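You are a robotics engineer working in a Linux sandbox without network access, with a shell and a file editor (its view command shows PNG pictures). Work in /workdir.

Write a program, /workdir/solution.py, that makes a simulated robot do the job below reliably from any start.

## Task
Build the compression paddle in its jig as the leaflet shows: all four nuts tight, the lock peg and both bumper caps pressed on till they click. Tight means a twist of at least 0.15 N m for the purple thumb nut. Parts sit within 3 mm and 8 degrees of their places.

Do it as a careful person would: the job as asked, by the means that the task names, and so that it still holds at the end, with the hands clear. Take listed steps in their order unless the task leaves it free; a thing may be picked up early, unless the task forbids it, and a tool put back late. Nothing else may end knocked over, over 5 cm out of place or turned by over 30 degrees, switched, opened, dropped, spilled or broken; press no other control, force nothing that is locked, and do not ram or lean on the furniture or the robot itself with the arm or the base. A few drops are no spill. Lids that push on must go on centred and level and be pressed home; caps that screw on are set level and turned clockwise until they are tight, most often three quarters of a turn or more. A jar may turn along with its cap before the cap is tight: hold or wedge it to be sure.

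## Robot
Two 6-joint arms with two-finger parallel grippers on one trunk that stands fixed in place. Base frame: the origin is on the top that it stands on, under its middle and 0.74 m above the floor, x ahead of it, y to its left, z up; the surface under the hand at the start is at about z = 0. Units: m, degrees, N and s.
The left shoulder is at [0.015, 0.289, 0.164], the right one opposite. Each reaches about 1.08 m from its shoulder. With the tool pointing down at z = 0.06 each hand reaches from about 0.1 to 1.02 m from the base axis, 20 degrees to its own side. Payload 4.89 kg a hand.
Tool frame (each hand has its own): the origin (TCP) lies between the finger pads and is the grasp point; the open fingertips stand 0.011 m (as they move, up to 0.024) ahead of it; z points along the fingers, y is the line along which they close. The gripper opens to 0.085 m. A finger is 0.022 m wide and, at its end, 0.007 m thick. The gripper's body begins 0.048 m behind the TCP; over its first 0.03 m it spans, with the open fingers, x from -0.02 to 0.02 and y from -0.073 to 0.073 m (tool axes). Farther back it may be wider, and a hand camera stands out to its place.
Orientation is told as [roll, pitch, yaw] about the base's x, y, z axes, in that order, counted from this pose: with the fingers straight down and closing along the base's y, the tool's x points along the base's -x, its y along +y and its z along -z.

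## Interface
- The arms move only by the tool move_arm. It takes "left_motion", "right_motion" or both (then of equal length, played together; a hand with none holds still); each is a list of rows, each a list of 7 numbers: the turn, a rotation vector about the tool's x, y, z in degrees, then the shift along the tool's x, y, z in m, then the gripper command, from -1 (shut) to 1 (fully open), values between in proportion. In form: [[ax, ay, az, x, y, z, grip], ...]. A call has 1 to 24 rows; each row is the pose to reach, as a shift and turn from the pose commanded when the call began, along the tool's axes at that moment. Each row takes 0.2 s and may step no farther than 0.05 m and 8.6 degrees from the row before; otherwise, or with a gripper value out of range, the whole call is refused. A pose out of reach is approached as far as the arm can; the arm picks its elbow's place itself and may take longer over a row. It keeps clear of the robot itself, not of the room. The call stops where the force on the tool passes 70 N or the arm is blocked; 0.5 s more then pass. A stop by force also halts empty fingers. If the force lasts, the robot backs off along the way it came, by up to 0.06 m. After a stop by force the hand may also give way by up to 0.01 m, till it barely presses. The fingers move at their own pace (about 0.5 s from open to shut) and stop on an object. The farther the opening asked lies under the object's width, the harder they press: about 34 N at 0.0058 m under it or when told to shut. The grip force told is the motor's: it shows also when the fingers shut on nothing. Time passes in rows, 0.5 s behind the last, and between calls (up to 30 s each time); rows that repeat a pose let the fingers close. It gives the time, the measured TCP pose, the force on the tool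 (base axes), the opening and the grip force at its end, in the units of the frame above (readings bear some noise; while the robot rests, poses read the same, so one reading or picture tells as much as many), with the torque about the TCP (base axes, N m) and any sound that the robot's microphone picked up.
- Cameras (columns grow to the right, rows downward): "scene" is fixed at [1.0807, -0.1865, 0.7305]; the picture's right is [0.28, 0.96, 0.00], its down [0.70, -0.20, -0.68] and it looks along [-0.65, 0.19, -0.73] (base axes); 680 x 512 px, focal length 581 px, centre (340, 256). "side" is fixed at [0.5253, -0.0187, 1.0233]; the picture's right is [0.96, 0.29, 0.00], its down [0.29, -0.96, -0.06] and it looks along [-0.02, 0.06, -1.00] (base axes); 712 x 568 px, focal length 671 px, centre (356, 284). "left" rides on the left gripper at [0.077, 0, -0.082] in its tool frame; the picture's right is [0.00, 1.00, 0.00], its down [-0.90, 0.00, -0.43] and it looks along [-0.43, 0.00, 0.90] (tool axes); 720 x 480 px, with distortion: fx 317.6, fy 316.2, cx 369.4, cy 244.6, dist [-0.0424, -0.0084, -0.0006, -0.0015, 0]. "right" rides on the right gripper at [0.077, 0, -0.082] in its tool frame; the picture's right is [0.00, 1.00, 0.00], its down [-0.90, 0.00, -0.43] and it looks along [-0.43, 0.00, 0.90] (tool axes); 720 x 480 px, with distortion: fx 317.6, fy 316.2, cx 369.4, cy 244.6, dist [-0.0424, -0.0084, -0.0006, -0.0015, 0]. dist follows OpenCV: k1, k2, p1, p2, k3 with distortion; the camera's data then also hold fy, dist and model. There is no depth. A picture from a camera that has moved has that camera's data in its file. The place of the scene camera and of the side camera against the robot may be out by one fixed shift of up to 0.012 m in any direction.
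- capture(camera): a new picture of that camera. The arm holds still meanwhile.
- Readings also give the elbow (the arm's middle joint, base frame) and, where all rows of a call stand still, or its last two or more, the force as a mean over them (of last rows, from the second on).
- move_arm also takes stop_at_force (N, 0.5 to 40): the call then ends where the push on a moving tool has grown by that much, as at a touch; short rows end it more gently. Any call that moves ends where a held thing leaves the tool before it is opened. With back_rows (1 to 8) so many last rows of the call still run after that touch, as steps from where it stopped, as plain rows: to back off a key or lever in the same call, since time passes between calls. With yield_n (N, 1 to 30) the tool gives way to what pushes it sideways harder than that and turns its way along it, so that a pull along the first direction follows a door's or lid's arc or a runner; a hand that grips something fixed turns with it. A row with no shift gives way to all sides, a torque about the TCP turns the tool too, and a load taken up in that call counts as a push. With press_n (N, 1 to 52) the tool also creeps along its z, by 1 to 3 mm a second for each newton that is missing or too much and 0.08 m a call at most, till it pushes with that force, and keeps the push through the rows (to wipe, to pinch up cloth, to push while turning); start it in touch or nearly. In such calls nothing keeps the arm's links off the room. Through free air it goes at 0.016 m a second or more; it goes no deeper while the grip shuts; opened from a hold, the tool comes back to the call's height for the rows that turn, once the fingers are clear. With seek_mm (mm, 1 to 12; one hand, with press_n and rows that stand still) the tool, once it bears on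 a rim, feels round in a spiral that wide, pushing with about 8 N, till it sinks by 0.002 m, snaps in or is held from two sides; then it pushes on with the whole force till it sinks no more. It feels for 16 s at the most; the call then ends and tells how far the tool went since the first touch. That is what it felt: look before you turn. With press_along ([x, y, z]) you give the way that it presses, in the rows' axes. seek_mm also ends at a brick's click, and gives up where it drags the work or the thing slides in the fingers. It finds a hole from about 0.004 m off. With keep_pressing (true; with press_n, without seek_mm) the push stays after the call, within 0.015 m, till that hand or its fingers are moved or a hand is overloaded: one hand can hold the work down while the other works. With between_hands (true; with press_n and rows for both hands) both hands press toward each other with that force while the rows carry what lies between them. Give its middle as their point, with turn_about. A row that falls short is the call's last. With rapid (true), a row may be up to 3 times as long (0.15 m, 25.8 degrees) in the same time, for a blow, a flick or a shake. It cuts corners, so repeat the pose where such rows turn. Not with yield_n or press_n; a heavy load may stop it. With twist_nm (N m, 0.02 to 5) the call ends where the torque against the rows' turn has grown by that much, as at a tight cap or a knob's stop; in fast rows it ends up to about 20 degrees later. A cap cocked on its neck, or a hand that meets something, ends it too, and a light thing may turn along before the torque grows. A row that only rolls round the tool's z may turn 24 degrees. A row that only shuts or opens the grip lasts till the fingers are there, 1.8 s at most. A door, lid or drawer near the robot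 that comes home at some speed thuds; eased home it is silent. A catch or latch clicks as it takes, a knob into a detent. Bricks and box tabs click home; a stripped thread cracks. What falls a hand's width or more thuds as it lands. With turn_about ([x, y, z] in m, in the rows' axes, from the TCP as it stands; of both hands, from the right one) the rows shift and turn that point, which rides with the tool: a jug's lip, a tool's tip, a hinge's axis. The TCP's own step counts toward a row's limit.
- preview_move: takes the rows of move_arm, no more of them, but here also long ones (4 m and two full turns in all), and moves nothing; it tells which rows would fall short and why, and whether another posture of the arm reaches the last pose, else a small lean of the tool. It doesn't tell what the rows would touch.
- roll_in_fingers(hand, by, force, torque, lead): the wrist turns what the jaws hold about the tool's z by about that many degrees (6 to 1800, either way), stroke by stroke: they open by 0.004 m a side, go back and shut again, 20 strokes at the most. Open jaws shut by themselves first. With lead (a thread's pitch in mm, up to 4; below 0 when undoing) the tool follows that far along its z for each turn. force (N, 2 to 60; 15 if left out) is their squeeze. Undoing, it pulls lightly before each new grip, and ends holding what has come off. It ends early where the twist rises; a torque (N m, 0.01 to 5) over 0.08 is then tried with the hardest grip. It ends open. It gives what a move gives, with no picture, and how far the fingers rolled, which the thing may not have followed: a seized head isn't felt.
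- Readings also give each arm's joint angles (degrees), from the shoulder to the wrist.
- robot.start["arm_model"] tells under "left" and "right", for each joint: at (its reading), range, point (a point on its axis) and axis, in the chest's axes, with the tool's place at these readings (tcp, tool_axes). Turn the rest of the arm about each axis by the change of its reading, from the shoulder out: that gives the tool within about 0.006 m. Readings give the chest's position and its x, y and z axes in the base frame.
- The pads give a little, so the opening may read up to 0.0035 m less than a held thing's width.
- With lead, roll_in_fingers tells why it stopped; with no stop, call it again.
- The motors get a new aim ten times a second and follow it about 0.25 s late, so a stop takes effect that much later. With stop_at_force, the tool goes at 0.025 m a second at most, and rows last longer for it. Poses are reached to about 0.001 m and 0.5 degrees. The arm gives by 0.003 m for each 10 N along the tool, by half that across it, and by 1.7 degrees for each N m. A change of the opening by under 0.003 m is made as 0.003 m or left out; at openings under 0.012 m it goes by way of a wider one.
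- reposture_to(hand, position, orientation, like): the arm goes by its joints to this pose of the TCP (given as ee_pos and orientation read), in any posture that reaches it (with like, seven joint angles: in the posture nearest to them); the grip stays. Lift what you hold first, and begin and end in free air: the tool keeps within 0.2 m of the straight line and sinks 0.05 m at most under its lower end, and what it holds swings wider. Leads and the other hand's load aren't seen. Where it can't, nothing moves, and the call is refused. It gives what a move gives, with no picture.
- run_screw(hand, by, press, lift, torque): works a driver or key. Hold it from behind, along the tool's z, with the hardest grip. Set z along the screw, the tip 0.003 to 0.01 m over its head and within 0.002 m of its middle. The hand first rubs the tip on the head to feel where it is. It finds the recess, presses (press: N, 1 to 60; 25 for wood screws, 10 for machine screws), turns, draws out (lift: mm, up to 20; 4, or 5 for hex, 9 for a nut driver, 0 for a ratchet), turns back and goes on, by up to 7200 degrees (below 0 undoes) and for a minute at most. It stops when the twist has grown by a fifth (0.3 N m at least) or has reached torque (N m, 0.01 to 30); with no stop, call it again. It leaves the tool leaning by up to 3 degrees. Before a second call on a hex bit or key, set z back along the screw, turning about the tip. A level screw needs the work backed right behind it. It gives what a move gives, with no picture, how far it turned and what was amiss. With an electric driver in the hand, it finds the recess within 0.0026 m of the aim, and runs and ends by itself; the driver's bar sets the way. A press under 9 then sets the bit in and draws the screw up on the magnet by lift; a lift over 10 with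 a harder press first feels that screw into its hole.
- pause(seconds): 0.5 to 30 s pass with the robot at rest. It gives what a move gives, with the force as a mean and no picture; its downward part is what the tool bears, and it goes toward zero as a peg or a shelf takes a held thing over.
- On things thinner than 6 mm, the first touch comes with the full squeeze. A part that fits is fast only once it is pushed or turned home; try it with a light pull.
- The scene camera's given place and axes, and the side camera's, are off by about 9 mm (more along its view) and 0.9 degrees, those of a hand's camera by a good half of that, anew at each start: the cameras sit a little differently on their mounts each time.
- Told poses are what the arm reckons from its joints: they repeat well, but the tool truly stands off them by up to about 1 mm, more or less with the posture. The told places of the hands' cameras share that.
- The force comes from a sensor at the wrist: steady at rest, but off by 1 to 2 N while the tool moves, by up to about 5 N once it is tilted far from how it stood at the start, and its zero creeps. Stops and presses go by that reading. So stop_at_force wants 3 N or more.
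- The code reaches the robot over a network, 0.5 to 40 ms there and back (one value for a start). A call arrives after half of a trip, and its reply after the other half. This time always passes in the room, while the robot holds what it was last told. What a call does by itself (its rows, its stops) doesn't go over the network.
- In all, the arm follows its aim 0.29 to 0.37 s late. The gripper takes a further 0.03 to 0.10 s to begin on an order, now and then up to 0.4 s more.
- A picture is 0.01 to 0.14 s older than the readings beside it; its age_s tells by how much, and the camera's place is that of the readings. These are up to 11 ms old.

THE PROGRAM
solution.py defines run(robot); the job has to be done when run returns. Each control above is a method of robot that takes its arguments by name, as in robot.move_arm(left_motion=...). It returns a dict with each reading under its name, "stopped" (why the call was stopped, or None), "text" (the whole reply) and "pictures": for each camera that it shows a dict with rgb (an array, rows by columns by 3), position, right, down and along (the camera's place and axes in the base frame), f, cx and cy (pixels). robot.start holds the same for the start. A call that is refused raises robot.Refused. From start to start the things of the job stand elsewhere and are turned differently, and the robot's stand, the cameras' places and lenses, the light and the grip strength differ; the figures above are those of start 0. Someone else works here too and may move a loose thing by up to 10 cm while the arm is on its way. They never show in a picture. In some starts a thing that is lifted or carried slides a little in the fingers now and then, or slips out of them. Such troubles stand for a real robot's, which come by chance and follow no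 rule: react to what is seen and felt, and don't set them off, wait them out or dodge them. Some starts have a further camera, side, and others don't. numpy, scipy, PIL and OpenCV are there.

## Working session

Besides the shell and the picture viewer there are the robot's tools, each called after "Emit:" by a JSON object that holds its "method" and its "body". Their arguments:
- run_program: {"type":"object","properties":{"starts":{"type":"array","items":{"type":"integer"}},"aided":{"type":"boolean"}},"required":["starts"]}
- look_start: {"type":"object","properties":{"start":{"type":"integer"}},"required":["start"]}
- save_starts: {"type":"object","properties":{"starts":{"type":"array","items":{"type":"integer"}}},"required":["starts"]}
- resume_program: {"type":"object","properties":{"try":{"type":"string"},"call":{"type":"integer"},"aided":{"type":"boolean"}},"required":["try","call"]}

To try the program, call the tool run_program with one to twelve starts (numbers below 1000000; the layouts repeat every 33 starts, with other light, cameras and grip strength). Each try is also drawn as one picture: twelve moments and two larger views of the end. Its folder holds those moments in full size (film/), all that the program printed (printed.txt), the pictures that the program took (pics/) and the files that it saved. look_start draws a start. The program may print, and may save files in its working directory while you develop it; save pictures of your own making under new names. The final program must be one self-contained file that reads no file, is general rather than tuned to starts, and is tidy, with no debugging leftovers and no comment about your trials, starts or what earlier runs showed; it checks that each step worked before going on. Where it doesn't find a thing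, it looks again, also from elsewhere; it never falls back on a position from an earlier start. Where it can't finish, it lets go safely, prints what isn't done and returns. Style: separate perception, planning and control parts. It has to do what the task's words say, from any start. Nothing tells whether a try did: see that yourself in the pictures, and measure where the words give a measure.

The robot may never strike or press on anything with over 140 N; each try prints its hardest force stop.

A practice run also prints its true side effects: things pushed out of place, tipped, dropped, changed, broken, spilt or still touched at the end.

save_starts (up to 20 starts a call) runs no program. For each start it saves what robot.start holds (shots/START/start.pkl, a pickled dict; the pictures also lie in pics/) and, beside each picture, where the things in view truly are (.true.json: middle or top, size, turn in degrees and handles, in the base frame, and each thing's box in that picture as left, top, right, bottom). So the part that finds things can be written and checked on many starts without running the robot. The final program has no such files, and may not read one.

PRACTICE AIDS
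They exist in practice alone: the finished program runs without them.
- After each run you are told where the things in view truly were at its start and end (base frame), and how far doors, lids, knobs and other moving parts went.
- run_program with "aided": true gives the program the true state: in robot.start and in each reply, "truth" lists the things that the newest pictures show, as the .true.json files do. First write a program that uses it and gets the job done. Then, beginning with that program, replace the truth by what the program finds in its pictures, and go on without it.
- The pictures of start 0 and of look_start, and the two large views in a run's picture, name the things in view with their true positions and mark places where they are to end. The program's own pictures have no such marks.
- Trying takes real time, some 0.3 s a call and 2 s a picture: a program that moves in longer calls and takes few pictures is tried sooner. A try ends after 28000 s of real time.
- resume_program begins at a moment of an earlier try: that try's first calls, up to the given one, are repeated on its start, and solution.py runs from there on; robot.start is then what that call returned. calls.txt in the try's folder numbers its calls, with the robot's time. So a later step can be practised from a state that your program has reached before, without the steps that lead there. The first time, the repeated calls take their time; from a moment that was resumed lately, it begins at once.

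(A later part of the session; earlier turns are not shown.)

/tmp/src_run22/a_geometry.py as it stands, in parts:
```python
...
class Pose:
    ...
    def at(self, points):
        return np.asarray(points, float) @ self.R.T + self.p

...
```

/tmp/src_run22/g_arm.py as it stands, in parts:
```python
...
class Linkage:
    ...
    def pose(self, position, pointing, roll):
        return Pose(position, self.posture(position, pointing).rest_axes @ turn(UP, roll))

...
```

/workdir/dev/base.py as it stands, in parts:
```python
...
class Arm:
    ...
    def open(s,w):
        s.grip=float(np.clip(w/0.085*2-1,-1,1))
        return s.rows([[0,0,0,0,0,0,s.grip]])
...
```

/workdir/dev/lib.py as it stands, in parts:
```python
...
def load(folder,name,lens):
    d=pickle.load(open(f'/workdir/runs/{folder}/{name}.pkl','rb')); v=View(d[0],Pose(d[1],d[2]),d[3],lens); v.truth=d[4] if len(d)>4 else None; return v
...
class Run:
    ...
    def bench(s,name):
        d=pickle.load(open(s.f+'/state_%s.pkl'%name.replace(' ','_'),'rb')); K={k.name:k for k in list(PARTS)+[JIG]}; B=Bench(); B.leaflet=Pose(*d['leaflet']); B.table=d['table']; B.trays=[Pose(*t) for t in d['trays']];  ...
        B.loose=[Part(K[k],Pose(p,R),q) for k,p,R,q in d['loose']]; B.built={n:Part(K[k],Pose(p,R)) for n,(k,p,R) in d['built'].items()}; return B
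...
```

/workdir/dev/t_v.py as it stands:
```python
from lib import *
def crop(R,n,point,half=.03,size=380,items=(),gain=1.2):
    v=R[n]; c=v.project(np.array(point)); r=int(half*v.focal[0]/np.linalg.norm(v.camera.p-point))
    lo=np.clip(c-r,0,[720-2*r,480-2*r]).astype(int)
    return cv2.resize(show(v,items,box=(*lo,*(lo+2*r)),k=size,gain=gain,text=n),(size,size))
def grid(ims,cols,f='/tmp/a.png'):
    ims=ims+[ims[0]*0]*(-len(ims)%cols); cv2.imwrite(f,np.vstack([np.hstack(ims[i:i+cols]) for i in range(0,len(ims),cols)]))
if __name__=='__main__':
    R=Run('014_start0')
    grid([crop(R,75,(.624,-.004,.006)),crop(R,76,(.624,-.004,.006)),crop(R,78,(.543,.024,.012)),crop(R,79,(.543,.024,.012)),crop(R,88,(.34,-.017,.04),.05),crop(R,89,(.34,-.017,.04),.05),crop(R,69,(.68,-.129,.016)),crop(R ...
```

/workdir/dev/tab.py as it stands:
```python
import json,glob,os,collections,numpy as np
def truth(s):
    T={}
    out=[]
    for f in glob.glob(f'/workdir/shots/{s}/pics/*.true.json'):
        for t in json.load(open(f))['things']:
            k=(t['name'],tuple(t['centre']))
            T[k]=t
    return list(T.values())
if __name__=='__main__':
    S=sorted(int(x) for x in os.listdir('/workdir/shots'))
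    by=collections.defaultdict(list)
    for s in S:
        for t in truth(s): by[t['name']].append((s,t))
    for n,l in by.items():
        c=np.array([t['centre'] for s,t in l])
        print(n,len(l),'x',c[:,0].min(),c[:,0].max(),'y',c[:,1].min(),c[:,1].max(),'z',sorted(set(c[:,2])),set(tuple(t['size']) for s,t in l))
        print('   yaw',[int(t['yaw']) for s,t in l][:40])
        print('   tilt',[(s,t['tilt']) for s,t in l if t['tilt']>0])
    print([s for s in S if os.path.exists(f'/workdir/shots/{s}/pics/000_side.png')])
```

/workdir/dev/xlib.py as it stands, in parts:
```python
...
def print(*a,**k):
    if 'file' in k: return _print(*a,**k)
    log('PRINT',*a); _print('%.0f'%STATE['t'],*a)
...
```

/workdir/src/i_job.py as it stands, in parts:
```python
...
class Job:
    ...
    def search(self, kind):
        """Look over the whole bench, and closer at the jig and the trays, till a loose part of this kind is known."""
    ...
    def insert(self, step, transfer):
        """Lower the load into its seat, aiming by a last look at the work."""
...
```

Emit:
{"method": "run_program", "body": {"starts": [106,24,25,26,27,28,29,30,31,32,5,7], "aided": true}}

```text
start 106: the program ran to its end; ended at 1313 s after 359 calls; force stops 0; side effects: none; picture: runs/025_start106/film.png
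truly, at the start (base frame, m): black paddle jig middle [0.389, -0.021, 0.018], turned 135.0 degrees; grey carrier block middle [0.504, -0.26, 0.027], turned 135.0 degrees; clear spot cup middle [0.128, 0.131, 0.027], turned 156.0 degrees; silver side arm middle [0.544, -0.199, 0.014], turned -135.0 degrees; red coding pin middle [0.477, 0.073, 0.012], turned -72.0 degrees; silver side arm middle [0.585, -0.158, 0.014], turned -135.0 degrees; yellow coding pin middle [0.595, -0.088, 0.016], turned -6.0 degrees; purple thumb nut middle [0.273, 0.121, 0.011], turned 131.0 degrees; purple thumb nut middle [0.246, 0.279, 0.011], turned -12.0 degrees; purple thumb nut middle [0.324, 0.165, 0.011], turned 131.0 degrees; purple thumb nut middle [0.301, 0.24, 0.011], turned -70.0 degrees; teal bumper cap middle [0.709, -0.315, 0.007], turned -142.0 degrees; teal bumper cap middle [0.459, 0.147, 0.007], turned -66.0 degrees; steel lock peg middle [0.351, 0.249, 0.009], turned 122.0 degrees; paddle arm tray middle [0.573, -0.191, 0.006], turned 135.0 degrees
truly, at the end (base frame, m): black paddle jig middle [0.389, -0.021, 0.018], turned 135.0 degrees; grey carrier block middle [0.349, -0.062, 0.033], turned 135.0 degrees; clear spot cup middle [0.42, 0.008, 0.033], turned -46.0 degrees; silver side arm middle [0.438, -0.058, 0.048], turned 134.0 degrees; red coding pin middle [0.37, -0.083, 0.039], turned 1.0 degrees; silver side arm middle [0.353, 0.027, 0.048], turned 135.0 degrees; yellow coding pin middle [0.328, -0.04, 0.039], turned -51.0 degrees; purple thumb nut middle [0.392, -0.104, 0.057], turned 106.0 degrees; purple thumb nut middle [0.378, 0.051, 0.057], turned 80.0 degrees; purple thumb nut middle [0.307, -0.019, 0.057], turned 97.0 degrees; purple thumb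 nut middle [0.462, -0.035, 0.057], turned -28.0 degrees; teal bumper cap middle [0.401, 0.074, 0.057], turned 178.0 degrees; teal bumper cap middle [0.486, -0.011, 0.057], turned -82.0 degrees; steel lock peg middle [0.35, -0.062, 0.053], turned -35.0 degrees; paddle leaflet middle [0.22, -0.237, 0.133], turned 134.0 degrees; paddle cup tray middle [0.211, 0.153, 0.006], turned 131.0 degrees
1313 The paddle is built.

start 24: the program ran to its end; ended at 1262 s after 337 calls; force stops 0; side effects: none; picture: runs/025_start24/film.png
truly, at the start (base frame, m): black paddle jig middle [0.354, -0.056, 0.018], turned 135.0 degrees; grey carrier block middle [0.468, -0.295, 0.027], turned 135.0 degrees; clear spot cup middle [0.126, 0.069, 0.027], turned 135.0 degrees; silver side arm middle [0.508, -0.234, 0.014], turned -135.0 degrees; red coding pin middle [0.495, -0.027, 0.012], turned -152.0 degrees; silver side arm middle [0.549, -0.193, 0.014], turned -135.0 degrees; yellow coding pin middle [0.47, 0.065, 0.012], turned 131.0 degrees; purple thumb nut middle [0.248, 0.098, 0.011], turned 135.0 degrees; purple thumb nut middle [0.175, 0.142, 0.011], turned -48.0 degrees; purple thumb nut middle [0.296, 0.146, 0.011], turned 135.0 degrees; purple thumb nut middle [0.241, 0.233, 0.011], turned 166.0 degrees; teal bumper cap middle [0.657, -0.315, 0.007], turned -86.0 degrees; teal bumper cap middle [0.624, -0.175, 0.011], turned 135.0 degrees; steel lock peg middle [0.201, 0.093, 0.013], turned 24.0 degrees; paddle leaflet middle [0.166, -0.237, 0.133], turned 140.0 degrees; paddle arm tray middle [0.537, -0.226, 0.006], turned 135.0 degrees
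truly, at the end (base frame, m): black paddle jig middle [0.353, -0.056, 0.018], turned 135.0 degrees; grey carrier block middle [0.313, -0.097, 0.033], turned 135.0 degrees; clear spot cup middle [0.385, -0.028, 0.033], turned 135.0 degrees; silver side arm middle [0.402, -0.095, 0.048], turned 134.0 degrees; red coding pin middle [0.335, -0.118, 0.039], turned 148.0 degrees; silver side arm middle [0.318, -0.01, 0.048], turned 134.0 degrees; yellow coding pin middle [0.292, -0.075, 0.039], turned 101.0 degrees; purple thumb nut middle [0.356, -0.14, 0.057], turned 104.0 degrees; purple thumb nut middle [0.427, -0.07, 0.057], turned 51.0 degrees; purple thumb nut middle [0.271, -0.055, 0.057], turned 138.0 degrees; purple thumb nut middle [0.342, 0.015, 0.057], turned -118.0 degrees; teal bumper cap middle [0.366, 0.038, 0.057], turned -26.0 degrees; teal bumper cap middle [0.451, -0.047, 0.057], turned 119.0 degrees; steel lock peg middle [0.313, -0.097, 0.053], turned -22.0 degrees; paddle leaflet middle [0.166, -0.237, 0.133], turned 140.0 degrees; paddle cup tray middle [0.184, 0.127, 0.006], turned 135.0 degrees
1262 The paddle is built.

start 25: the program ran to its end; ended at 1202 s after 324 calls; force stops 0; side effects: none; picture: runs/025_start25/film.png
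truly, at the start (base frame, m): black paddle jig middle [0.389, -0.021, 0.018], turned 135.0 degrees; grey carrier block middle [0.525, -0.304, 0.027], turned 140.0 degrees; clear spot cup middle [0.22, 0.126, 0.027], turned 132.0 degrees; silver side arm middle [0.56, -0.239, 0.014], turned -130.0 degrees; red coding pin middle [0.704, -0.106, 0.012], turned -15.0 degrees; silver side arm middle [0.598, -0.195, 0.014], turned -130.0 degrees; yellow coding pin middle [0.501, 0.063, 0.012], turned -150.0 degrees; purple thumb nut middle [0.3, 0.155, 0.011], turned 140.0 degrees; purple thumb nut middle [0.29, 0.281, 0.011], turned 122.0 degrees; purple thumb nut middle [0.344, 0.207, 0.011], turned 140.0 degrees; purple thumb nut middle [0.253, 0.304, 0.011], turned 135.0 degrees; teal bumper cap middle [0.684, -0.202, 0.011], turned 141.0 degrees; teal bumper cap middle [0.617, -0.162, 0.011], turned 53.0 degrees; steel lock peg middle [0.265, 0.232, 0.013], turned 57.0 degrees; paddle arm tray middle [0.589, -0.229, 0.006], turned 140.0 degrees; paddle cup tray middle [0.234, 0.179, 0.006], turned 140.0 degrees
truly, at the end (base frame, m): black paddle jig middle [0.389, -0.021, 0.018], turned 135.0 degrees; grey carrier block middle [0.348, -0.062, 0.033], turned 135.0 degrees; clear spot cup middle [0.419, 0.008, 0.033], turned 135.0 degrees; silver side arm middle [0.352, 0.026, 0.048], turned 134.0 degrees; red coding pin middle [0.37, -0.082, 0.039], turned 30.0 degrees; silver side arm middle [0.437, -0.059, 0.048], turned 135.0 degrees; yellow coding pin middle [0.328, -0.041, 0.039], turned 135.0 degrees; purple thumb nut middle [0.391, -0.104, 0.057], turned 112.0 degrees; purple thumb nut middle [0.462, -0.034, 0.057], turned 172.0 degrees; purple thumb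 nut middle [0.306, -0.019, 0.057], turned 88.0 degrees; purple thumb nut middle [0.377, 0.051, 0.057], turned 89.0 degrees; teal bumper cap middle [0.401, 0.074, 0.057], turned -159.0 degrees; teal bumper cap middle [0.485, -0.011, 0.057], turned 51.0 degrees; steel lock peg middle [0.349, -0.062, 0.053], turned -63.0 degrees; paddle leaflet middle [0.197, -0.215, 0.133], turned 134.0 degrees; paddle cup tray middle [0.234, 0.179, 0.006], turned 139.0 degrees
1202 The paddle is built.

start 26: the program ran to its end; ended at 1307 s after 379 calls; force stops 0; side effects: none; picture: runs/025_start26/film.png
truly, at the start (base frame, m): black paddle jig middle [0.389, -0.021, 0.018], turned 135.0 degrees; grey carrier block middle [0.503, -0.255, 0.027], turned 136.0 degrees; clear spot cup middle [0.149, 0.096, 0.027], turned 130.0 degrees; silver side arm middle [0.542, -0.192, 0.014], turned -134.0 degrees; red coding pin middle [0.491, 0.088, 0.012], turned 125.0 degrees; silver side arm middle [0.582, -0.15, 0.014], turned -134.0 degrees; yellow coding pin middle [0.533, 0.018, 0.012], turned 141.0 degrees; purple thumb nut middle [0.274, 0.113, 0.011], turned 130.0 degrees; purple thumb nut middle [0.162, 0.223, 0.011], turned -131.0 degrees; purple thumb nut middle [0.326, 0.156, 0.011], turned 130.0 degrees; purple thumb nut middle [0.279, 0.325, 0.007], turned 130.0 degrees; teal bumper cap middle [0.687, -0.204, 0.011], turned 21.0 degrees; teal bumper cap middle [0.673, -0.073, 0.007], turned -147.0 degrees; steel lock peg middle [0.237, 0.277, 0.013], turned -34.0 degrees; paddle arm tray middle [0.571, -0.184, 0.006], turned 136.0 degrees
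truly, at the end (base frame, m): black paddle jig middle [0.389, -0.021, 0.018], turned 135.0 degrees; grey carrier block middle [0.349, -0.062, 0.033], turned 135.0 degrees; clear spot cup middle [0.419, 0.009, 0.033], turned 135.0 degrees; silver side arm middle [0.437, -0.058, 0.048], turned 135.0 degrees; red coding pin middle [0.37, -0.083, 0.039], turned -174.0 degrees; silver side arm middle [0.351, 0.026, 0.048], turned 135.0 degrees; yellow coding pin middle [0.327, -0.041, 0.039], turned 109.0 degrees; purple thumb nut middle [0.392, -0.104, 0.057], turned 97.0 degrees; purple thumb nut middle [0.461, -0.034, 0.057], turned -160.0 degrees; purple thumb nut middle [0.306, -0.02, 0.057], turned 77.0 degrees; purple thumb nut middle [0.376, 0.051, 0.057], turned -152.0 degrees; teal bumper cap middle [0.4, 0.074, 0.057], turned 82.0 degrees; teal bumper cap middle [0.485, -0.01, 0.057], turned -151.0 degrees; steel lock peg middle [0.349, -0.062, 0.053], turned -4.0 degrees; paddle leaflet middle [0.19, -0.211, 0.133], turned 135.0 degrees; paddle arm tray middle [0.571, -0.184, 0.006], turned 136.0 degrees
77 cup: the part left the fingers
1307 The paddle is built.

start 27: the program ran to its end; ended at 1324 s after 375 calls; force stops 0; side effects: none; picture: runs/025_start27/film.png
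truly, at the start (base frame, m): black paddle jig middle [0.354, -0.056, 0.018], turned 135.0 degrees; grey carrier block middle [0.468, -0.295, 0.027], turned 135.0 degrees; clear spot cup middle [0.17, 0.076, 0.027], turned -56.0 degrees; silver side arm middle [0.508, -0.234, 0.014], turned -135.0 degrees; red coding pin middle [0.519, -0.069, 0.012], turned -94.0 degrees; silver side arm middle [0.549, -0.193, 0.014], turned -135.0 degrees; yellow coding pin middle [0.439, 0.087, 0.012], turned 110.0 degrees; purple thumb nut middle [0.257, 0.107, 0.011], turned 132.0 degrees; purple thumb nut middle [0.117, 0.198, 0.011], turned 21.0 degrees; purple thumb nut middle [0.308, 0.152, 0.011], turned 132.0 degrees; purple thumb nut middle [0.228, 0.249, 0.011], turned -156.0 degrees; teal bumper cap middle [0.714, -0.297, 0.007], turned -145.0 degrees; teal bumper cap middle [0.507, 0.0, 0.007], turned 52.0 degrees; steel lock peg middle [0.253, 0.174, 0.013], turned 79.0 degrees; paddle leaflet middle [0.163, -0.25, 0.133], turned 129.0 degrees; paddle arm tray middle [0.537, -0.226, 0.006], turned 135.0 degrees
truly, at the end (base frame, m): black paddle jig middle [0.354, -0.057, 0.018], turned 135.0 degrees; grey carrier block middle [0.314, -0.097, 0.033], turned 135.0 degrees; clear spot cup middle [0.385, -0.027, 0.033], turned -45.0 degrees; silver side arm middle [0.402, -0.094, 0.048], turned 134.0 degrees; red coding pin middle [0.335, -0.119, 0.039], turned -110.0 degrees; silver side arm middle [0.318, -0.01, 0.048], turned 134.0 degrees; yellow coding pin middle [0.292, -0.076, 0.039], turned 65.0 degrees; purple thumb nut middle [0.356, -0.14, 0.057], turned -139.0 degrees; purple thumb nut middle [0.343, 0.016, 0.057], turned 11.0 degrees; purple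 thumb nut middle [0.272, -0.055, 0.057], turned -163.0 degrees; purple thumb nut middle [0.427, -0.07, 0.057], turned -83.0 degrees; teal bumper cap middle [0.366, 0.038, 0.057], turned 169.0 degrees; teal bumper cap middle [0.451, -0.047, 0.057], turned 50.0 degrees; steel lock peg middle [0.314, -0.097, 0.053], turned 165.0 degrees; paddle leaflet middle [0.163, -0.25, 0.133], turned 129.0 degrees; paddle arm tray middle [0.537, -0.226, 0.006], turned 135.0 degrees
1324 The paddle is built.

start 28: the program ran to its end; ended at 1233 s after 343 calls; force stops 0; side effects: none; picture: runs/025_start28/film.png
truly, at the start (base frame, m): black paddle jig middle [0.354, -0.056, 0.018], turned 135.0 degrees; grey carrier block middle [0.468, -0.295, 0.027], turned 135.0 degrees; clear spot cup middle [0.129, 0.072, 0.027], turned 136.0 degrees; silver side arm middle [0.508, -0.234, 0.014], turned -135.0 degrees; red coding pin middle [0.492, 0.006, 0.012], turned 114.0 degrees; silver side arm middle [0.549, -0.193, 0.014], turned -135.0 degrees; yellow coding pin middle [0.599, -0.104, 0.016], turned -89.0 degrees; purple thumb nut middle [0.25, 0.104, 0.011], turned 136.0 degrees; purple thumb nut middle [0.283, 0.196, 0.011], turned 151.0 degrees; purple thumb nut middle [0.297, 0.154, 0.011], turned 136.0 degrees; purple thumb nut middle [0.256, 0.235, 0.011], turned -8.0 degrees; teal bumper cap middle [0.712, -0.29, 0.007], turned 148.0 degrees; teal bumper cap middle [0.431, 0.111, 0.007], turned -32.0 degrees; steel lock peg middle [0.185, 0.198, 0.013], turned -110.0 degrees; paddle arm tray middle [0.537, -0.226, 0.006], turned 135.0 degrees; paddle leaflet middle [0.164, -0.237, 0.133], turned 132.0 degrees
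truly, at the end (base frame, m): black paddle jig middle [0.353, -0.057, 0.018], turned 135.0 degrees; grey carrier block middle [0.313, -0.098, 0.033], turned 135.0 degrees; clear spot cup middle [0.384, -0.027, 0.033], turned 135.0 degrees; silver side arm middle [0.402, -0.093, 0.048], turned 135.0 degrees; red coding pin middle [0.334, -0.119, 0.039], turned 40.0 degrees; silver side arm middle [0.316, -0.009, 0.048], turned 135.0 degrees; yellow coding pin middle [0.292, -0.077, 0.039], turned -179.0 degrees; purple thumb nut middle [0.356, -0.14, 0.057], turned -127.0 degrees; purple thumb nut middle [0.426, -0.07, 0.057], turned 103.0 degrees; purple thumb nut middle [0.271, -0.055, 0.057], turned 87.0 degrees; purple thumb nut middle [0.342, 0.015, 0.057], turned -73.0 degrees; teal bumper cap middle [0.364, 0.039, 0.057], turned 103.0 degrees; teal bumper cap middle [0.45, -0.046, 0.057], turned -47.0 degrees; steel lock peg middle [0.313, -0.098, 0.053], turned -5.0 degrees; paddle leaflet middle [0.164, -0.237, 0.133], turned 132.0 degrees; paddle arm tray middle [0.537, -0.226, 0.006], turned 135.0 degrees
1233 The paddle is built.

start 29: the program ran to its end; ended at 1307 s after 375 calls; force stops 0; side effects: none; picture: runs/025_start29/film.png
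truly, at the start (base frame, m): black paddle jig middle [0.322, -0.065, 0.018], turned -46.0 degrees; grey carrier block middle [0.46, -0.311, 0.027], turned 133.0 degrees; clear spot cup middle [0.148, 0.051, 0.027], turned -52.0 degrees; silver side arm middle [0.502, -0.251, 0.014], turned -137.0 degrees; red coding pin middle [0.587, -0.058, 0.012], turned 49.0 degrees; silver side arm middle [0.544, -0.211, 0.014], turned -137.0 degrees; yellow coding pin middle [0.431, 0.042, 0.012], turned 82.0 degrees; purple thumb nut middle [0.239, 0.089, 0.011], turned 131.0 degrees; purple thumb nut middle [0.195, 0.138, 0.011], turned 131.0 degrees; purple thumb nut middle [0.29, 0.133, 0.011], turned 131.0 degrees; purple thumb nut middle [0.127, 0.19, 0.011], turned -30.0 degrees; teal bumper cap middle [0.747, -0.268, 0.007], turned -69.0 degrees; teal bumper cap middle [0.541, -0.009, 0.007], turned -21.0 degrees; steel lock peg middle [0.285, 0.188, 0.013], turned -105.0 degrees; paddle leaflet middle [0.179, -0.268, 0.133], turned 131.0 degrees; paddle arm tray middle [0.531, -0.244, 0.006], turned 133.0 degrees
truly, at the end (base frame, m): black paddle jig middle [0.326, -0.125, 0.018], turned -49.0 degrees; grey carrier block middle [0.369, -0.087, 0.033], turned 132.0 degrees; clear spot cup middle [0.294, -0.153, 0.033], turned -49.0 degrees; silver side arm middle [0.281, -0.085, 0.048], turned -48.0 degrees; red coding pin middle [0.349, -0.065, 0.039], turned 120.0 degrees; silver side arm middle [0.361, -0.176, 0.048], turned -48.0 degrees; yellow coding pin middle [0.389, -0.11, 0.039], turned 3.0 degrees; purple thumb nut middle [0.329, -0.042, 0.057], turned 105.0 degrees; purple thumb nut middle [0.255, -0.108, 0.057], turned 129.0 degrees; purple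 thumb nut middle [0.409, -0.132, 0.057], turned 93.0 degrees; purple thumb nut middle [0.334, -0.198, 0.057], turned -38.0 degrees; teal bumper cap middle [0.31, -0.221, 0.057], turned -146.0 degrees; teal bumper cap middle [0.231, -0.13, 0.057], turned -144.0 degrees; steel lock peg middle [0.369, -0.087, 0.053], turned 111.0 degrees; paddle leaflet middle [0.179, -0.268, 0.133], turned 131.0 degrees; paddle arm tray middle [0.531, -0.244, 0.006], turned 133.0 degrees
1307 The paddle is built.

start 30: the program ran to its end; ended at 1319 s after 386 calls; force stops 0; side effects: none; picture: runs/025_start30/film.png
truly, at the start (base frame, m): black paddle jig middle [0.404, -0.004, 0.018], turned 114.0 degrees; grey carrier block middle [0.503, -0.26, 0.027], turned 135.0 degrees; clear spot cup middle [0.163, 0.105, 0.027], turned 135.0 degrees; silver side arm middle [0.544, -0.199, 0.014], turned -135.0 degrees; red coding pin middle [0.685, -0.075, 0.012], turned 119.0 degrees; silver side arm middle [0.585, -0.158, 0.014], turned -135.0 degrees; yellow coding pin middle [0.582, 0.024, 0.012], turned -117.0 degrees; purple thumb nut middle [0.286, 0.134, 0.011], turned 135.0 degrees; purple thumb nut middle [0.124, 0.041, 0.007], turned 113.0 degrees; purple thumb nut middle [0.334, 0.182, 0.011], turned 135.0 degrees; purple thumb nut middle [0.202, 0.213, 0.011], turned 73.0 degrees; teal bumper cap middle [0.677, -0.196, 0.011], turned -141.0 degrees; teal bumper cap middle [0.633, -0.156, 0.011], turned -144.0 degrees; steel lock peg middle [0.215, 0.153, 0.013], turned 142.0 degrees; paddle arm tray middle [0.573, -0.191, 0.006], turned 135.0 degrees; paddle leaflet middle [0.191, -0.213, 0.133], turned 135.0 degrees
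truly, at the end (base frame, m): black paddle jig middle [0.404, -0.004, 0.018], turned 114.0 degrees; grey carrier block middle [0.352, -0.028, 0.033], turned 114.0 degrees; clear spot cup middle [0.443, 0.013, 0.033], turned -66.0 degrees; silver side arm middle [0.436, -0.056, 0.048], turned 114.0 degrees; red coding pin middle [0.364, -0.056, 0.039], turned 38.0 degrees; silver side arm middle [0.386, 0.053, 0.048], turned 114.0 degrees; yellow coding pin middle [0.34, -0.001, 0.039], turned -48.0 degrees; purple thumb nut middle [0.376, -0.083, 0.057], turned 131.0 degrees; purple thumb nut middle [0.468, -0.041, 0.057], turned 119.0 degrees; purple thumb nut middle [0.328, 0.026, 0.057], turned 97.0 degrees; purple thumb nut middle [0.419, 0.068, 0.057], turned 50.0 degrees; teal bumper cap middle [0.448, 0.08, 0.057], turned -85.0 degrees; teal bumper cap middle [0.498, -0.029, 0.057], turned -165.0 degrees; steel lock peg middle [0.352, -0.028, 0.053], turned -23.0 degrees; paddle leaflet middle [0.191, -0.213, 0.133], turned 135.0 degrees; paddle cup tray middle [0.221, 0.163, 0.006], turned 135.0 degrees
137 block: the part does not go in
1319 The paddle is built.

start 31: the program ran to its end; ended at 1333 s after 380 calls; force stops 0; side effects: none; picture: runs/025_start31/film.png
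truly, at the start (base frame, m): black paddle jig middle [0.354, -0.057, 0.018], turned 135.0 degrees; grey carrier block middle [0.469, -0.311, 0.027], turned 139.0 degrees; clear spot cup middle [0.134, 0.085, 0.027], turned 127.0 degrees; silver side arm middle [0.505, -0.246, 0.014], turned -131.0 degrees; red coding pin middle [0.613, -0.147, 0.016], turned -2.0 degrees; silver side arm middle [0.542, -0.202, 0.014], turned -131.0 degrees; yellow coding pin middle [0.505, 0.022, 0.012], turned 101.0 degrees; purple thumb nut middle [0.259, 0.097, 0.011], turned 127.0 degrees; purple thumb nut middle [0.234, 0.228, 0.011], turned -13.0 degrees; purple thumb nut middle [0.313, 0.137, 0.011], turned 127.0 degrees; purple thumb nut middle [0.229, 0.129, 0.011], turned 97.0 degrees; teal bumper cap middle [0.727, -0.276, 0.007], turned -57.0 degrees; teal bumper cap middle [0.631, -0.106, 0.007], turned -110.0 degrees; steel lock peg middle [0.191, 0.202, 0.013], turned -24.0 degrees; paddle arm tray middle [0.533, -0.236, 0.006], turned 139.0 degrees; paddle leaflet middle [0.159, -0.237, 0.133], turned 135.0 degrees
truly, at the end (base frame, m): black paddle jig middle [0.354, -0.057, 0.018], turned 135.0 degrees; grey carrier block middle [0.313, -0.097, 0.033], turned 135.0 degrees; clear spot cup middle [0.383, -0.025, 0.033], turned 135.0 degrees; silver side arm middle [0.317, -0.008, 0.048], turned 135.0 degrees; red coding pin middle [0.334, -0.117, 0.039], turned -78.0 degrees; silver side arm middle [0.401, -0.092, 0.048], turned 135.0 degrees; yellow coding pin middle [0.291, -0.075, 0.039], turned 41.0 degrees; purple thumb nut middle [0.356, -0.139, 0.057], turned 98.0 degrees; purple thumb nut middle [0.341, 0.017, 0.057], turned -59.0 degrees; purple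 thumb nut middle [0.27, -0.054, 0.057], turned -167.0 degrees; purple thumb nut middle [0.425, -0.068, 0.057], turned -180.0 degrees; teal bumper cap middle [0.365, 0.04, 0.057], turned -93.0 degrees; teal bumper cap middle [0.449, -0.044, 0.057], turned -111.0 degrees; steel lock peg middle [0.313, -0.097, 0.053], turned -22.0 degrees; paddle leaflet middle [0.159, -0.237, 0.133], turned 135.0 degrees; paddle cup tray middle [0.199, 0.134, 0.006], turned 127.0 degrees
79 cup: the part left the fingers
1101 lock peg: the part left the fingers
1259 right cap: the part left the fingers
1333 The paddle is built.

start 32: the program ran to its end; ended at 1278 s after 361 calls; force stops 0; side effects: none; picture: runs/025_start32/film.png
truly, at the start (base frame, m): black paddle jig middle [0.389, -0.021, 0.018], turned 135.0 degrees; grey carrier block middle [0.487, -0.268, 0.027], turned 130.0 degrees; clear spot cup middle [0.155, 0.091, 0.027], turned 128.0 degrees; silver side arm middle [0.532, -0.21, 0.014], turned -140.0 degrees; red coding pin middle [0.496, 0.13, 0.012], turned 30.0 degrees; silver side arm middle [0.576, -0.173, 0.014], turned -140.0 degrees; yellow coding pin middle [0.455, 0.097, 0.012], turned -135.0 degrees; purple thumb nut middle [0.28, 0.106, 0.011], turned 128.0 degrees; purple thumb nut middle [0.209, 0.212, 0.011], turned -91.0 degrees; purple thumb nut middle [0.333, 0.148, 0.011], turned 128.0 degrees; purple thumb nut middle [0.272, 0.165, 0.011], turned -70.0 degrees; teal bumper cap middle [0.713, -0.186, 0.011], turned -48.0 degrees; teal bumper cap middle [0.67, -0.141, 0.011], turned -73.0 degrees; steel lock peg middle [0.176, 0.185, 0.013], turned -173.0 degrees; paddle arm tray middle [0.562, -0.205, 0.006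], turned 130.0 degrees; paddle leaflet middle [0.197, -0.214, 0.133], turned 134.0 degrees
truly, at the end (base frame, m): black paddle jig middle [0.389, -0.021, 0.018], turned 135.0 degrees; grey carrier block middle [0.348, -0.061, 0.033], turned 135.0 degrees; clear spot cup middle [0.419, 0.01, 0.033], turned -45.0 degrees; silver side arm middle [0.436, -0.057, 0.048], turned 135.0 degrees; red coding pin middle [0.37, -0.082, 0.039], turned -45.0 degrees; silver side arm middle [0.352, 0.027, 0.048], turned 135.0 degrees; yellow coding pin middle [0.327, -0.04, 0.039], turned -90.0 degrees; purple thumb nut middle [0.391, -0.103, 0.057], turned 97.0 degrees; purple thumb nut middle [0.377, 0.052, 0.057], turned -134.0 degrees; purple thumb nut middle [0.306, -0.019, 0.057], turned 99.0 degrees; purple thumb nut middle [0.462, -0.033, 0.057], turned -28.0 degrees; teal bumper cap middle [0.4, 0.075, 0.058], turned -63.0 degrees; teal bumper cap middle [0.485, -0.009, 0.057], turned -15.0 degrees; steel lock peg middle [0.349, -0.061, 0.053], turned 5.0 degrees; paddle leaflet middle [0.197, -0.214, 0.133], turned 134.0 degrees; paddle cup tray middle [0.219, 0.142, 0.006], turned 128.0 degrees
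1162 left cap: the fingers missed the part
1278 The paddle is built.

start 5: the program ran to its end; ended at 1295 s after 377 calls; force stops 0; side effects: none; picture: runs/025_start5/film.png
truly, at the start (base frame, m): black paddle jig middle [0.354, -0.056, 0.018], turned 135.0 degrees; grey carrier block middle [0.455, -0.3, 0.027], turned 132.0 degrees; clear spot cup middle [0.116, 0.053, 0.027], turned 137.0 degrees; silver side arm middle [0.498, -0.241, 0.014], turned -138.0 degrees; red coding pin middle [0.397, 0.091, 0.012], turned -91.0 degrees; silver side arm middle [0.541, -0.202, 0.014], turned -138.0 degrees; yellow coding pin middle [0.611, -0.188, 0.016], turned 37.0 degrees; purple thumb nut middle [0.237, 0.086, 0.011], turned 137.0 degrees; purple thumb nut middle [0.133, 0.13, 0.011], turned -41.0 degrees; purple thumb nut middle [0.284, 0.136, 0.011], turned 137.0 degrees; purple thumb nut middle [0.21, 0.243, 0.011], turned -13.0 degrees; teal bumper cap middle [0.697, -0.171, 0.007], turned -114.0 degrees; teal bumper cap middle [0.511, -0.012, 0.007], turned 59.0 degrees; steel lock peg middle [0.156, 0.232, 0.013], turned 60.0 degrees; paddle leaflet middle [0.175, -0.261, 0.133], turned 134.0 degrees; paddle arm tray middle [0.527, -0.235, 0.006], turned 132.0 degrees
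truly, at the end (base frame, m): black paddle jig middle [0.353, -0.057, 0.018], turned 135.0 degrees; grey carrier block middle [0.313, -0.097, 0.033], turned 135.0 degrees; clear spot cup middle [0.384, -0.027, 0.033], turned -45.0 degrees; silver side arm middle [0.402, -0.094, 0.048], turned 135.0 degrees; red coding pin middle [0.335, -0.119, 0.039], turned -167.0 degrees; silver side arm middle [0.316, -0.009, 0.048], turned 135.0 degrees; yellow coding pin middle [0.292, -0.076, 0.039], turned -8.0 degrees; purple thumb nut middle [0.356, -0.14, 0.057], turned -130.0 degrees; purple thumb nut middle [0.426, -0.07, 0.057], turned 3.0 degrees; purple thumb nut middle [0.271, -0.055, 0.057], turned 95.0 degrees; purple thumb nut middle [0.342, 0.016, 0.057], turned 27.0 degrees; teal bumper cap middle [0.365, 0.039, 0.057], turned -116.0 degrees; teal bumper cap middle [0.45, -0.046, 0.057], turned 77.0 degrees; steel lock peg middle [0.314, -0.098, 0.054], turned -33.0 degrees; paddle leaflet middle [0.175, -0.261, 0.133], turned 134.0 degrees; paddle cup tray middle [0.172, 0.113, 0.006], turned 137.0 degrees
121 cup: the part does not go in
1295 The paddle is built.

start 7: the program ran to its end; ended at 1274 s after 352 calls; force stops 0; side effects: none; picture: runs/025_start7/film.png
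truly, at the start (base frame, m): black paddle jig middle [0.389, -0.021, 0.018], turned 135.0 degrees; grey carrier block middle [0.503, -0.26, 0.027], turned 135.0 degrees; clear spot cup middle [0.128, 0.131, 0.027], turned 156.0 degrees; silver side arm middle [0.544, -0.199, 0.014], turned -135.0 degrees; red coding pin middle [0.477, 0.073, 0.012], turned -72.0 degrees; silver side arm middle [0.585, -0.158, 0.014], turned -135.0 degrees; yellow coding pin middle [0.595, -0.088, 0.016], turned -6.0 degrees; purple thumb nut middle [0.273, 0.12, 0.011], turned 131.0 degrees; purple thumb nut middle [0.246, 0.279, 0.011], turned -12.0 degrees; purple thumb nut middle [0.324, 0.165, 0.011], turned 131.0 degrees; purple thumb nut middle [0.301, 0.24, 0.011], turned -70.0 degrees; teal bumper cap middle [0.709, -0.315, 0.007], turned -142.0 degrees; teal bumper cap middle [0.459, 0.147, 0.007], turned -66.0 degrees; steel lock peg middle [0.351, 0.249, 0.009], turned 122.0 degrees; paddle arm tray middle [0.573, -0.191, 0.006], turned 135.0 degrees; paddle leaflet middle [0.22, -0.237, 0.133], turned 134.0 degrees
truly, at the end (base frame, m): black paddle jig middle [0.389, -0.021, 0.018], turned 135.0 degrees; grey carrier block middle [0.349, -0.062, 0.033], turned 135.0 degrees; clear spot cup middle [0.42, 0.008, 0.033], turned -45.0 degrees; silver side arm middle [0.437, -0.059, 0.048], turned 134.0 degrees; red coding pin middle [0.37, -0.083, 0.039], turned 3.0 degrees; silver side arm middle [0.353, 0.025, 0.048], turned 135.0 degrees; yellow coding pin middle [0.328, -0.04, 0.039], turned 40.0 degrees; purple thumb nut middle [0.391, -0.104, 0.057], turned 112.0 degrees; purple thumb nut middle [0.378, 0.05, 0.057], turned -54.0 degrees; purple thumb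 nut middle [0.306, -0.02, 0.057], turned 83.0 degrees; purple thumb nut middle [0.463, -0.035, 0.057], turned -131.0 degrees; teal bumper cap middle [0.401, 0.073, 0.057], turned -128.0 degrees; teal bumper cap middle [0.486, -0.012, 0.057], turned -82.0 degrees; steel lock peg middle [0.349, -0.062, 0.053], turned -23.0 degrees; paddle leaflet middle [0.22, -0.237, 0.133], turned 134.0 degrees; paddle cup tray middle [0.211, 0.153, 0.006], turned 131.0 degrees
1274 The paddle is built.
```

```bash
cd /workdir; rm -rf /tmp/src_run25; cp -r src /tmp/src_run25; for s in 26 31 32; do echo "== $s"; grep -B5 -A5 "PRINT.*fingers" runs/025_start$s/log.txt | grep -v "look \|sharpen" | cut -c1-230; done; for s in 30 5; do echo "== $s"; grep -B14 "PRINT.*go in" runs/025_start$s/log.txt | grep "in tool\|lowered\|held" | cut -c1-140; done; grep "calibrated" runs/025_start29/log.txt
```

```text
== 26
  66.9   recognised cup [149.4  95.8  18. ] t0 q0.80 | true-est [-0.4  0.2] z0.0 tilt 0
  66.9  pick cup [149.3  96.   18. ] t0 q0.80 | true-est [-0.3  0. ] z0.0 tilt 0 yaw145 tilt0 h14.0 s0.0 open85 tip0 roll164
  77.1    ~ left [148.9  96.5  90.5] F [-0.1  0.2 -0.6] M [-2. -2. -1.] w74.4 g0 stopped in row 5 (left hand): the held thing left the tool; the commanded pose is now the measured one
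  77.1 PRINT cup: the part left the fingers
  93.0   recognised cup [149.9  95.4  18. ] t0 q0.77 | true-est [ 0.1 -0.4] z0.0 tilt 0
== 31
  68.0   recognised cup [134.2  84.9  18. ] t0 q0.75 | true-est [-0.2  0.1] z0.0 tilt 0
  68.0  pick cup [134.3  84.9  18. ] t0 q0.75 | true-est [-0.3  0.1] z0.0 tilt 0 yaw157 tilt0 h14.0 s0.0 open85 tip0 roll148
  78.8    ~ left [133.7  84.7  90.6] F [ 0.2 -0.3 -0.2] M [ 4.  3. -1.] w74.5 g0 stopped in row 5 (left hand): the held thing left the tool; the commanded pose is now the measured one
  78.8 PRINT cup: the part left the fingers
  95.6   recognised cup [133.5  84.   18. ] t0 q0.81 | true-est [-0.5 -0. ] z0.0 tilt 0
--
1092.4   recognised lock peg [192.2 204.4  12.9] t94 q0.86 | true-est [-0.2 -0.4] z-3.0 tilt 94
1092.4  pick lock peg [192.2 204.4  12.9] t94 q0.86 | true-est [-0.2 -0.4] z-3.0 tilt 94 yaw-28 tilt15 h2.0 s-4.0 open30 tip0 roll1
1100.6    ~ left [191.2 204.6  93. ] F [ 0.5 -0.4 -0.6] M [ 7.  9. -2.] w11.2 g0 stopped in row 5 (left hand): the held thing left the tool; the commanded pose is now the measured one
1100.6 PRINT lock peg: the part left the fingers
1110.6   recognised lock peg [175.8 199.   12.9] t94 q0.88 | true-est [0.2 0. ] z-5.0 tilt 94
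--
1251.6   recognised cap [ 727.9 -275.5    7. ] t0 q0.94 | true-est [-0.9 -0.5] z-0.0 tilt 0
1251.6  pick cap [ 727.9 -275.6    7. ] t0 q0.94 | true-est [-0.9 -0.4] z-0.0 tilt 0 yaw120 tilt15 h3.0 s0.0 open29 tip0 roll-157
1258.9    ~ left [ 726.4 -273.1   88.4] F [ 0.4 -0.5 -1.9] M [ 2.  0. -2.] w10.1 g0 stopped in row 5 (left hand): the held thing left the tool; the commanded pose is now the measured one
1258.9 PRINT right cap: the part left the fingers
1273.2   recognised cap [ 733.9 -282.2    7. ] t0 q0.93 | true-est [-0.9 -0.8] z-0.0 tilt 0
== 32
1151.4   recognised cap [ 670.1 -140.2   11. ] t0 q0.87 | true-est [-0.1 -0.8] z0.0 tilt 0
1154.8   recognised cap [ 670.3 -140.3   11. ] t0 q0.83 | true-est [-0.3 -0.7] z0.0 tilt 0
1154.8  pick cap [ 670.2 -140.3   11. ] t0 q0.83 | true-est [-0.2 -0.7] z-0.0 tilt 0 yaw45 tilt0 h3.0 s-5.0 open29 tip0 roll-79
1161.7 PRINT left cap: the fingers missed the part
1171.4   recognised cap [ 618.2 -125.8   11. ] t0 q0.89 | true-est [-0.2 -0.2] z0.0 tilt 0
== 30
 121.5   jig share 0.98 n123 in tool [-0.   0.   7.4] tilt 0
 125.0   lowered, off goal [0.2 0.3 6.7] F [ 0.3  0.3 -1.8]
 127.3   jig share 1.00 n131 in tool [-0.3  0.3  7.1] tilt 0
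 130.6   lowered, off goal [-0.  -0.3  7. ] F [ 0.7  0.3 -2.1]
 132.7   jig share 1.00 n125 in tool [-0.2  0.2  6.3] tilt 0
 136.2   lowered, off goal [-0.2 -0.1  6.6] F [ 0.7  0.7 -2.5]
== 5
 106.0   jig share 1.00 n132 in tool [ 0.5 -0.5  6.3] tilt 0
 109.1   lowered, off goal [-0.1 -0.5  6.1] F [ 0.1 -0.2  1.9]
 111.2   jig share 0.99 n129 in tool [ 0.  -0.3  5.8] tilt 0
 114.3   lowered, off goal [0.2 0.1 5.8] F [0.7 0.5 1.3]
 116.4   jig share 0.98 n131 in tool [-0.5 -0.6  6.7] tilt 0
 119.6   lowered, off goal [ 0.3 -0.4  5.8] F [-1.1 -0.6  1.7]
  40.2 calibrated share 0.50 n1373 views 12 mount [-0.4  6.3 -0.9]
  83.7 calibrated share 0.95 n2622 views 12 mount [-0.1  6.4 -0.8]
```

```bash
cd /workdir; python3 - <<'EOF'
import pickle,glob,numpy as np,re
np.set_printoptions(precision=2,suppress=True,linewidth=200)
rows={}
for f in glob.glob('shots/*/start.pkl')+glob.glob('runs/02[245]*/start.pkl'):
    s=pickle.load(open(f,'rb')); n=int(re.search(r'(\d+)/start.pkl',f)[1]); rows[n]=s
for n in sorted(rows,key=lambda n:(n%33,n)):
    s=rows[n]
    if n%33 in (0,1,5,7,13,20) or s['left_joint angles'][5]<0 or s['right_joint angles'][5]<0: print(n,np.array(s['left_ee_pos']),np.array(s['left_joint angles']).round(),np.array(s['right_ee_pos']),np.array(s['right_joint angles']).round())
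A=np.array([s['left_ee_pos']+s['right_ee_pos']+s['chest position'] for s in rows.values()]); print(len(A)); print(A.min(0)); print(A.max(0))
print({tuple(np.round(s['left_orientation']+s['right_orientation'])) for s in rows.values()})
EOF
```

```text
0 [0.55 0.11 0.31] [19. 10.  0. 85. 95. 90. 19.] [ 0.55 -0.31  0.28] [ -3.  -1.   0. 100. 100.  90.  -3.]
33 [0.53 0.18 0.3 ] [12.  3.  0. 93. 96. 90. 12.] [ 0.65 -0.33  0.29] [-4. 13.  0. 84. 97. 90. -4.]
66 [0.64 0.18 0.25] [ 10.  18.   0.  84. 102.  90.  10.] [ 0.57 -0.37  0.28] [-10.   1.   0.  99. 100.  90. -10.]
99 [0.52 0.21 0.29] [10.  0.  0. 97. 98. 90. 10.] [ 0.5  -0.26  0.35] [ 3. -6.  0. 96. 90. 90.  3.]
1 [0.55 0.13 0.27] [ 17.   9.   0.  92. 101.  90.  17.] [ 0.37 -0.2   0.27] [ 14. -32.   0. 135. 131.  90.  14.]
34 [0.54 0.14 0.32] [16.  7.  0. 87. 94. 90. 16.] [ 0.37 -0.2   0.17] [ 14. -13.   0. 128. 115.  90.  14.]
67 [0.55 0.12 0.34] [18.  9.  0. 82. 91. 90. 18.] [ 0.37 -0.2   0.27] [ 14. -32.   0. 135. 131.  90.  14.]
100 [0.52 0.2  0.35] [10.  0.  0. 90. 90. 90. 10.] [ 0.35 -0.16  0.43] [  21.   11.    0.   65.  257.  -90. -159.]
103 [0.53 0.19 0.24] [ 11.   3.   0. 102. 106.  90.  11.] [ 0.36 -0.15  0.35] [  23.   12.    0.   76.  268.  -90. -157.]
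5 [0.55 0.1  0.27] [ 20.  11.   0.  89. 100.  90.  20.] [ 0.34 -0.18  0.35] [  19.    7.    0.   82.  269.  -90. -161.]
104 [0.55 0.1  0.32] [20. 11.  0. 81. 92. 90. 20.] [ 0.33 -0.21  0.27] [ 15. -24.   0. 120.  96.  90.  15.]
7 [0.61 0.22 0.29] [ 7. 10.  0. 87. 97. 90.  7.] [ 0.53 -0.18  0.25] [ 12.   4.   0. 100. 104.  90.  12.]
106 [0.66 0.24 0.25] [  4.  18.   0.  83. 101.  90.   4.] [ 0.64 -0.23  0.26] [  5.  15.   0.  86. 101.  90.   6.]
13 [0.62 0.13 0.24] [ 15.  18.   0.  84. 103.  90.  15.] [ 0.43 -0.21  0.35] [ 11. -13.   0. 101.  88.  90.  11.]
112 [0.55 0.1  0.31] [20. 11.  0. 84. 95. 90. 20.] [ 0.32 -0.22  0.22] [ 14. -25.   0. 128. 103.  90.  14.]
20 [0.52 0.2  0.29] [10.  1.  0. 97. 98. 90. 10.] [ 0.34 -0.19  0.28] [ 18. -22.   0. 117.  96.  90.  17.]
119 [0.54 0.15 0.3 ] [16.  6.  0. 90. 96. 90. 16.] [ 0.32 -0.22  0.26] [ 13. -28.   0. 123.  96.  90.  13.]
50
[ 0.51  0.09  0.24  0.31 -0.37  0.17 -0.   -0.    0.16]
[ 0.66  0.34  0.35  0.66 -0.15  0.43  0.    0.    0.16]
{(np.float64(0.0), np.float64(0.0), np.float64(0.0), np.float64(0.0), np.float64(-0.0), np.float64(0.0)), (np.float64(-0.0), np.float64(0.0), np.float64(0.0), np.float64(8.0), np.float64(-28.0), np.float64(-2.0))}
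```

```bash
cd /workdir; cat dev/t_plan.py; grep -h "~" runs/02[245]_start*/log.txt | grep -v "TOUCH\|fingers rolled\|held thing left\|first touch" | sed 's/.* g[0-9]* //' | sed 's/[0-9.]\+/N/g' | sort | uniq -c | sort -rn | head
```

```text
from lib import *
from tab import truth
import time
KN={'spot cup':CUP,'block':BLOCK,'side arm':ARM,'nut':NUT,'cap':CAP,'red':RED_PIN,'yellow':YELLOW_PIN,'peg':PEG}
def bench_of(T):
    B=Bench()
    for t in T:
        n=t['name']; c=np.array(t['centre'])
        if 'jig' in n: B.built['jig']=Part(JIG,Pose.level((*c[:2],0),t['yaw']))
        elif 'tray' in n: B.trays.append(Pose.level((*c[:2],0),t['yaw']))
        elif 'leaf' in n: B.leaflet=Pose.level((*c[:2],0),t['yaw']+180)@Pose((0,.0965,0))
    if B.leaflet is None: B.leaflet=Pose.level(B.jig.p+heading(225)*.135,-45)
    for t in T:
        for k,kind in KN.items():
            if k in t['name'] and 'tray' not in t['name']:
                c=t['centre']; lying=t['tilt']>45
                B.loose.append(Part(kind,resting(kind,np.array(c),B.floor(c),t['yaw']+(90 if kind is ARM else 0),kind.lying_tilt if lying else 0)))
    L=B.leaflet; e=B.jig.p
    B.table=cv2.convexHull(L.at([[-.7,-.3,0],[.7,-.3,0],[.7,.40,0],[-.7,.40,0]])[:,:2].astype(np.float32))
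    return B
def sim(s,verbose=False,move=None):
    st=pickle.load(open(f'/workdir/shots/{s}/start.pkl','rb')); arm,other=Linkage(st,'left'),Linkage(st,'right'); P=other.parked(); OL=other.posture(P.p,P.R[:,2]).links()
    B=bench_of(truth(s)); now=arm.pose(B.jig.p+UP*.14,-UP,0); out=[]; t0=time.time()
    for step in STEPS:
        c=[p for p in B.loose if p.kind is step.kind]
        if not c: out.append(step.name+' MISSING'); B.built[step.name]=Part(step.kind,step.seat(B)); continue
        part=c[0]
        if move: move(B,part,arm,OL)
        for k in range(4):
            room=Room(arm,B,OL,part); tr=Planner(room,now,[]).plan(part,step)
            if tr is None: out.append(f'{step.name} NOPLAN {part.centre*1000} t{part.pose.tilt:.0f}'); break
            g=tr.grasp; full=Room(arm,B,OL); vp=full.viewpoint(part.centre,now,0.085,[],g.tool)
            place=tr.goal@g.held.inverse(); hov=place.raised(step.entry+.015 if tr.final else .03)
            r=[vp and full.route(now,vp,FULL_OPENING),vp and full.route(vp,g.tool.raised(HOVER),g.opening),room.route(g.tool.raised(HOVER),hov,g.width,Part(part.kind,g.held))]
            pl=Planner(room,now,[]); ga,gb=pl.access(g.tool,g.width,g.opening),pl.access(place,g.width,g.opening)
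            odd=not tr.final or not g.plain or ga<.0025 or gb<.0015 or not all(r)
            if odd and not (part.kind is PEG and g.tip>89 and all(r) and min(ga,gb)>=.0025): out.append(f"{part.kind.name}{'' if tr.final else '*'}[t{g.tilt} h{g.height} s{g.shift} tip{g.tip:.0f} b{g.bite*1000:.0f} {ga*1000:.0f}/{gb*1000:.0f}]"+('' if all(r) else f' NOROUTE{[bool(x) for x in r]}'))
            now=place.raised(HOVER); part.pose=tr.goal
            if tr.final: break
        else: out.append(step.name+' LOOP')
        B.loose.remove(part); B.built[step.name]=Part(step.kind,step.seat(B))
    print(s,'%.0fs'%(time.time()-t0),' '.join(out),flush=True)
if __name__=='__main__':
    for s in map(int,sys.argv[1:]): sim(s)
    104 heard: snap
      3 right hand out of reach, approached as far as the arm can: row N (row N: joint N at its end (N is at the shoulder); short by N m and N degrees)
```

```bash
cd /workdir; grep -H "out of reach" runs/02[245]_start*/log.txt | cut -c6-330; cat dev/t_park.py | head -30; cd dev; cat > t_table.py <<'EOF'
from t_v import *
import matplotlib; matplotlib.use('Agg')
EOF
python3 - <<'EOF'
import sys; sys.path.insert(0,'/workdir/dev')
from t_v import *
ims=[]
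for run in ['025_start106','025_start29','024_start112','024_start117','024_start121','025_start30']:
    R=Run(run); B=R.bench('cup'); im=np.full((420,420,3),255,np.uint8)
    P=lambda xy:np.round(np.c_[210-np.atleast_2d(xy)[:,1]*300,330-np.atleast_2d(xy)[:,0]*300]).astype(np.int32)
    cv2.polylines(im,[P(B.table[:,0])],True,(0,160,0))
    for t in B.trays: cv2.polylines(im,[P(t.at([[-.11,-.14,0],[.11,-.14,0],[.11,.14,0],[-.11,.14,0]]))],True,(200,0,0))
    cv2.polylines(im,[P(B.leaflet.at([[-.21,0,0],[.21,0,0],[.21,-.19,0],[-.21,-.19,0]]))],True,(0,0,0))
    for p in B.parts:
        for q in P(p.pose.at(p.kind.shape.skin)[::5]): im[q[1],q[0]]=(0,0,200)
    for r in (.9,1.0): cv2.circle(im,tuple(P([.015,.289])[0].tolist()),int(r*300),(150,150,150))
    for c in ([.015,.289],[.015,-.289],[0,0]): cv2.circle(im,tuple(P(c)[0].tolist()),20,(0,0,0))
    ims.append(im)
cv2.imwrite('/tmp/a.png',np.vstack([np.hstack(ims[:3]),np.hstack(ims[3:])]))
EOF
```

```text
024_start100/log.txt:   1.7    ~ right [ 261.3 -221.7  536.4] F [ 0.2  0.4 -0.4] M [-6.  3. -1.] w85.1 g0 right hand out of reach, approached as far as the arm can: row 5 (row 5: joint 6 at its end (1 is at the shoulder); short by 0.035 m and 2.0 degrees)
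024_start103/log.txt:   2.8    ~ right [ 261.3 -220.2  525.7] F [ 0.8 -0.5 -0.6] M [ 6. 12. -2.] w85.3 g0 right hand out of reach, approached as far as the arm can: row 9 (row 9: joint 6 at its end (1 is at the shoulder); short by 0.008 m and 1.0 degrees)
025_start5/log.txt:   2.3    ~ right [ 260.7 -224.3  519.3] F [ 0.2 -0.1  0.1] M [ 4.  3. -1.] w85.2 g0 right hand out of reach, approached as far as the arm can: row 8 (row 8: joint 6 at its end (1 is at the shoulder); short by 0.009 m and 1.0 degrees)
from t_plan import *
for s in list(range(33))+[33,38-33+33]:
    try: st=pickle.load(open(f'/workdir/shots/{s}/start.pkl','rb'))
    except: continue
    arm=Linkage(st,'right'); B=bench_of(truth(s)); tree=cKDTree((B.leaflet@SHEET_ON_LEAFLET).at(SHEET.skin))
    flipped=st['right_joint angles'][5]<0
    if flipped: arm.wrist*=-1
    def gap(p):
        po=arm.posture(p,-UP); m=beads(po.links()[1:]); d=tree.query(m[:,:3])[0]-m[:,3]; return d.min()*1000,po.lean,po.swing,tree.query(p)[0]*1000
    p0=np.array(st['right_ee_pos']); up=np.r_[p0[:2],max(.4,p0[2])] if not flipped else np.r_[p0[:2],.45]; pk=arm.parked().p
    g=np.array([gap(p) for a,b in((p0,up),(up,pk)) for p in np.linspace(a,b,12)])
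    print(s,'flip' if flipped else '','start gap %.0f lean %.0f swing %.0f'%tuple(g[0,:3]),'| up %.0f lean %.0f'%tuple(g[11,:2]),'| min %.0f park %.0f lean %.0f'%(g[:,0].min(),g[-1,0],g[-1,1]),'tcp %.0f'%g[:,3].min())
```

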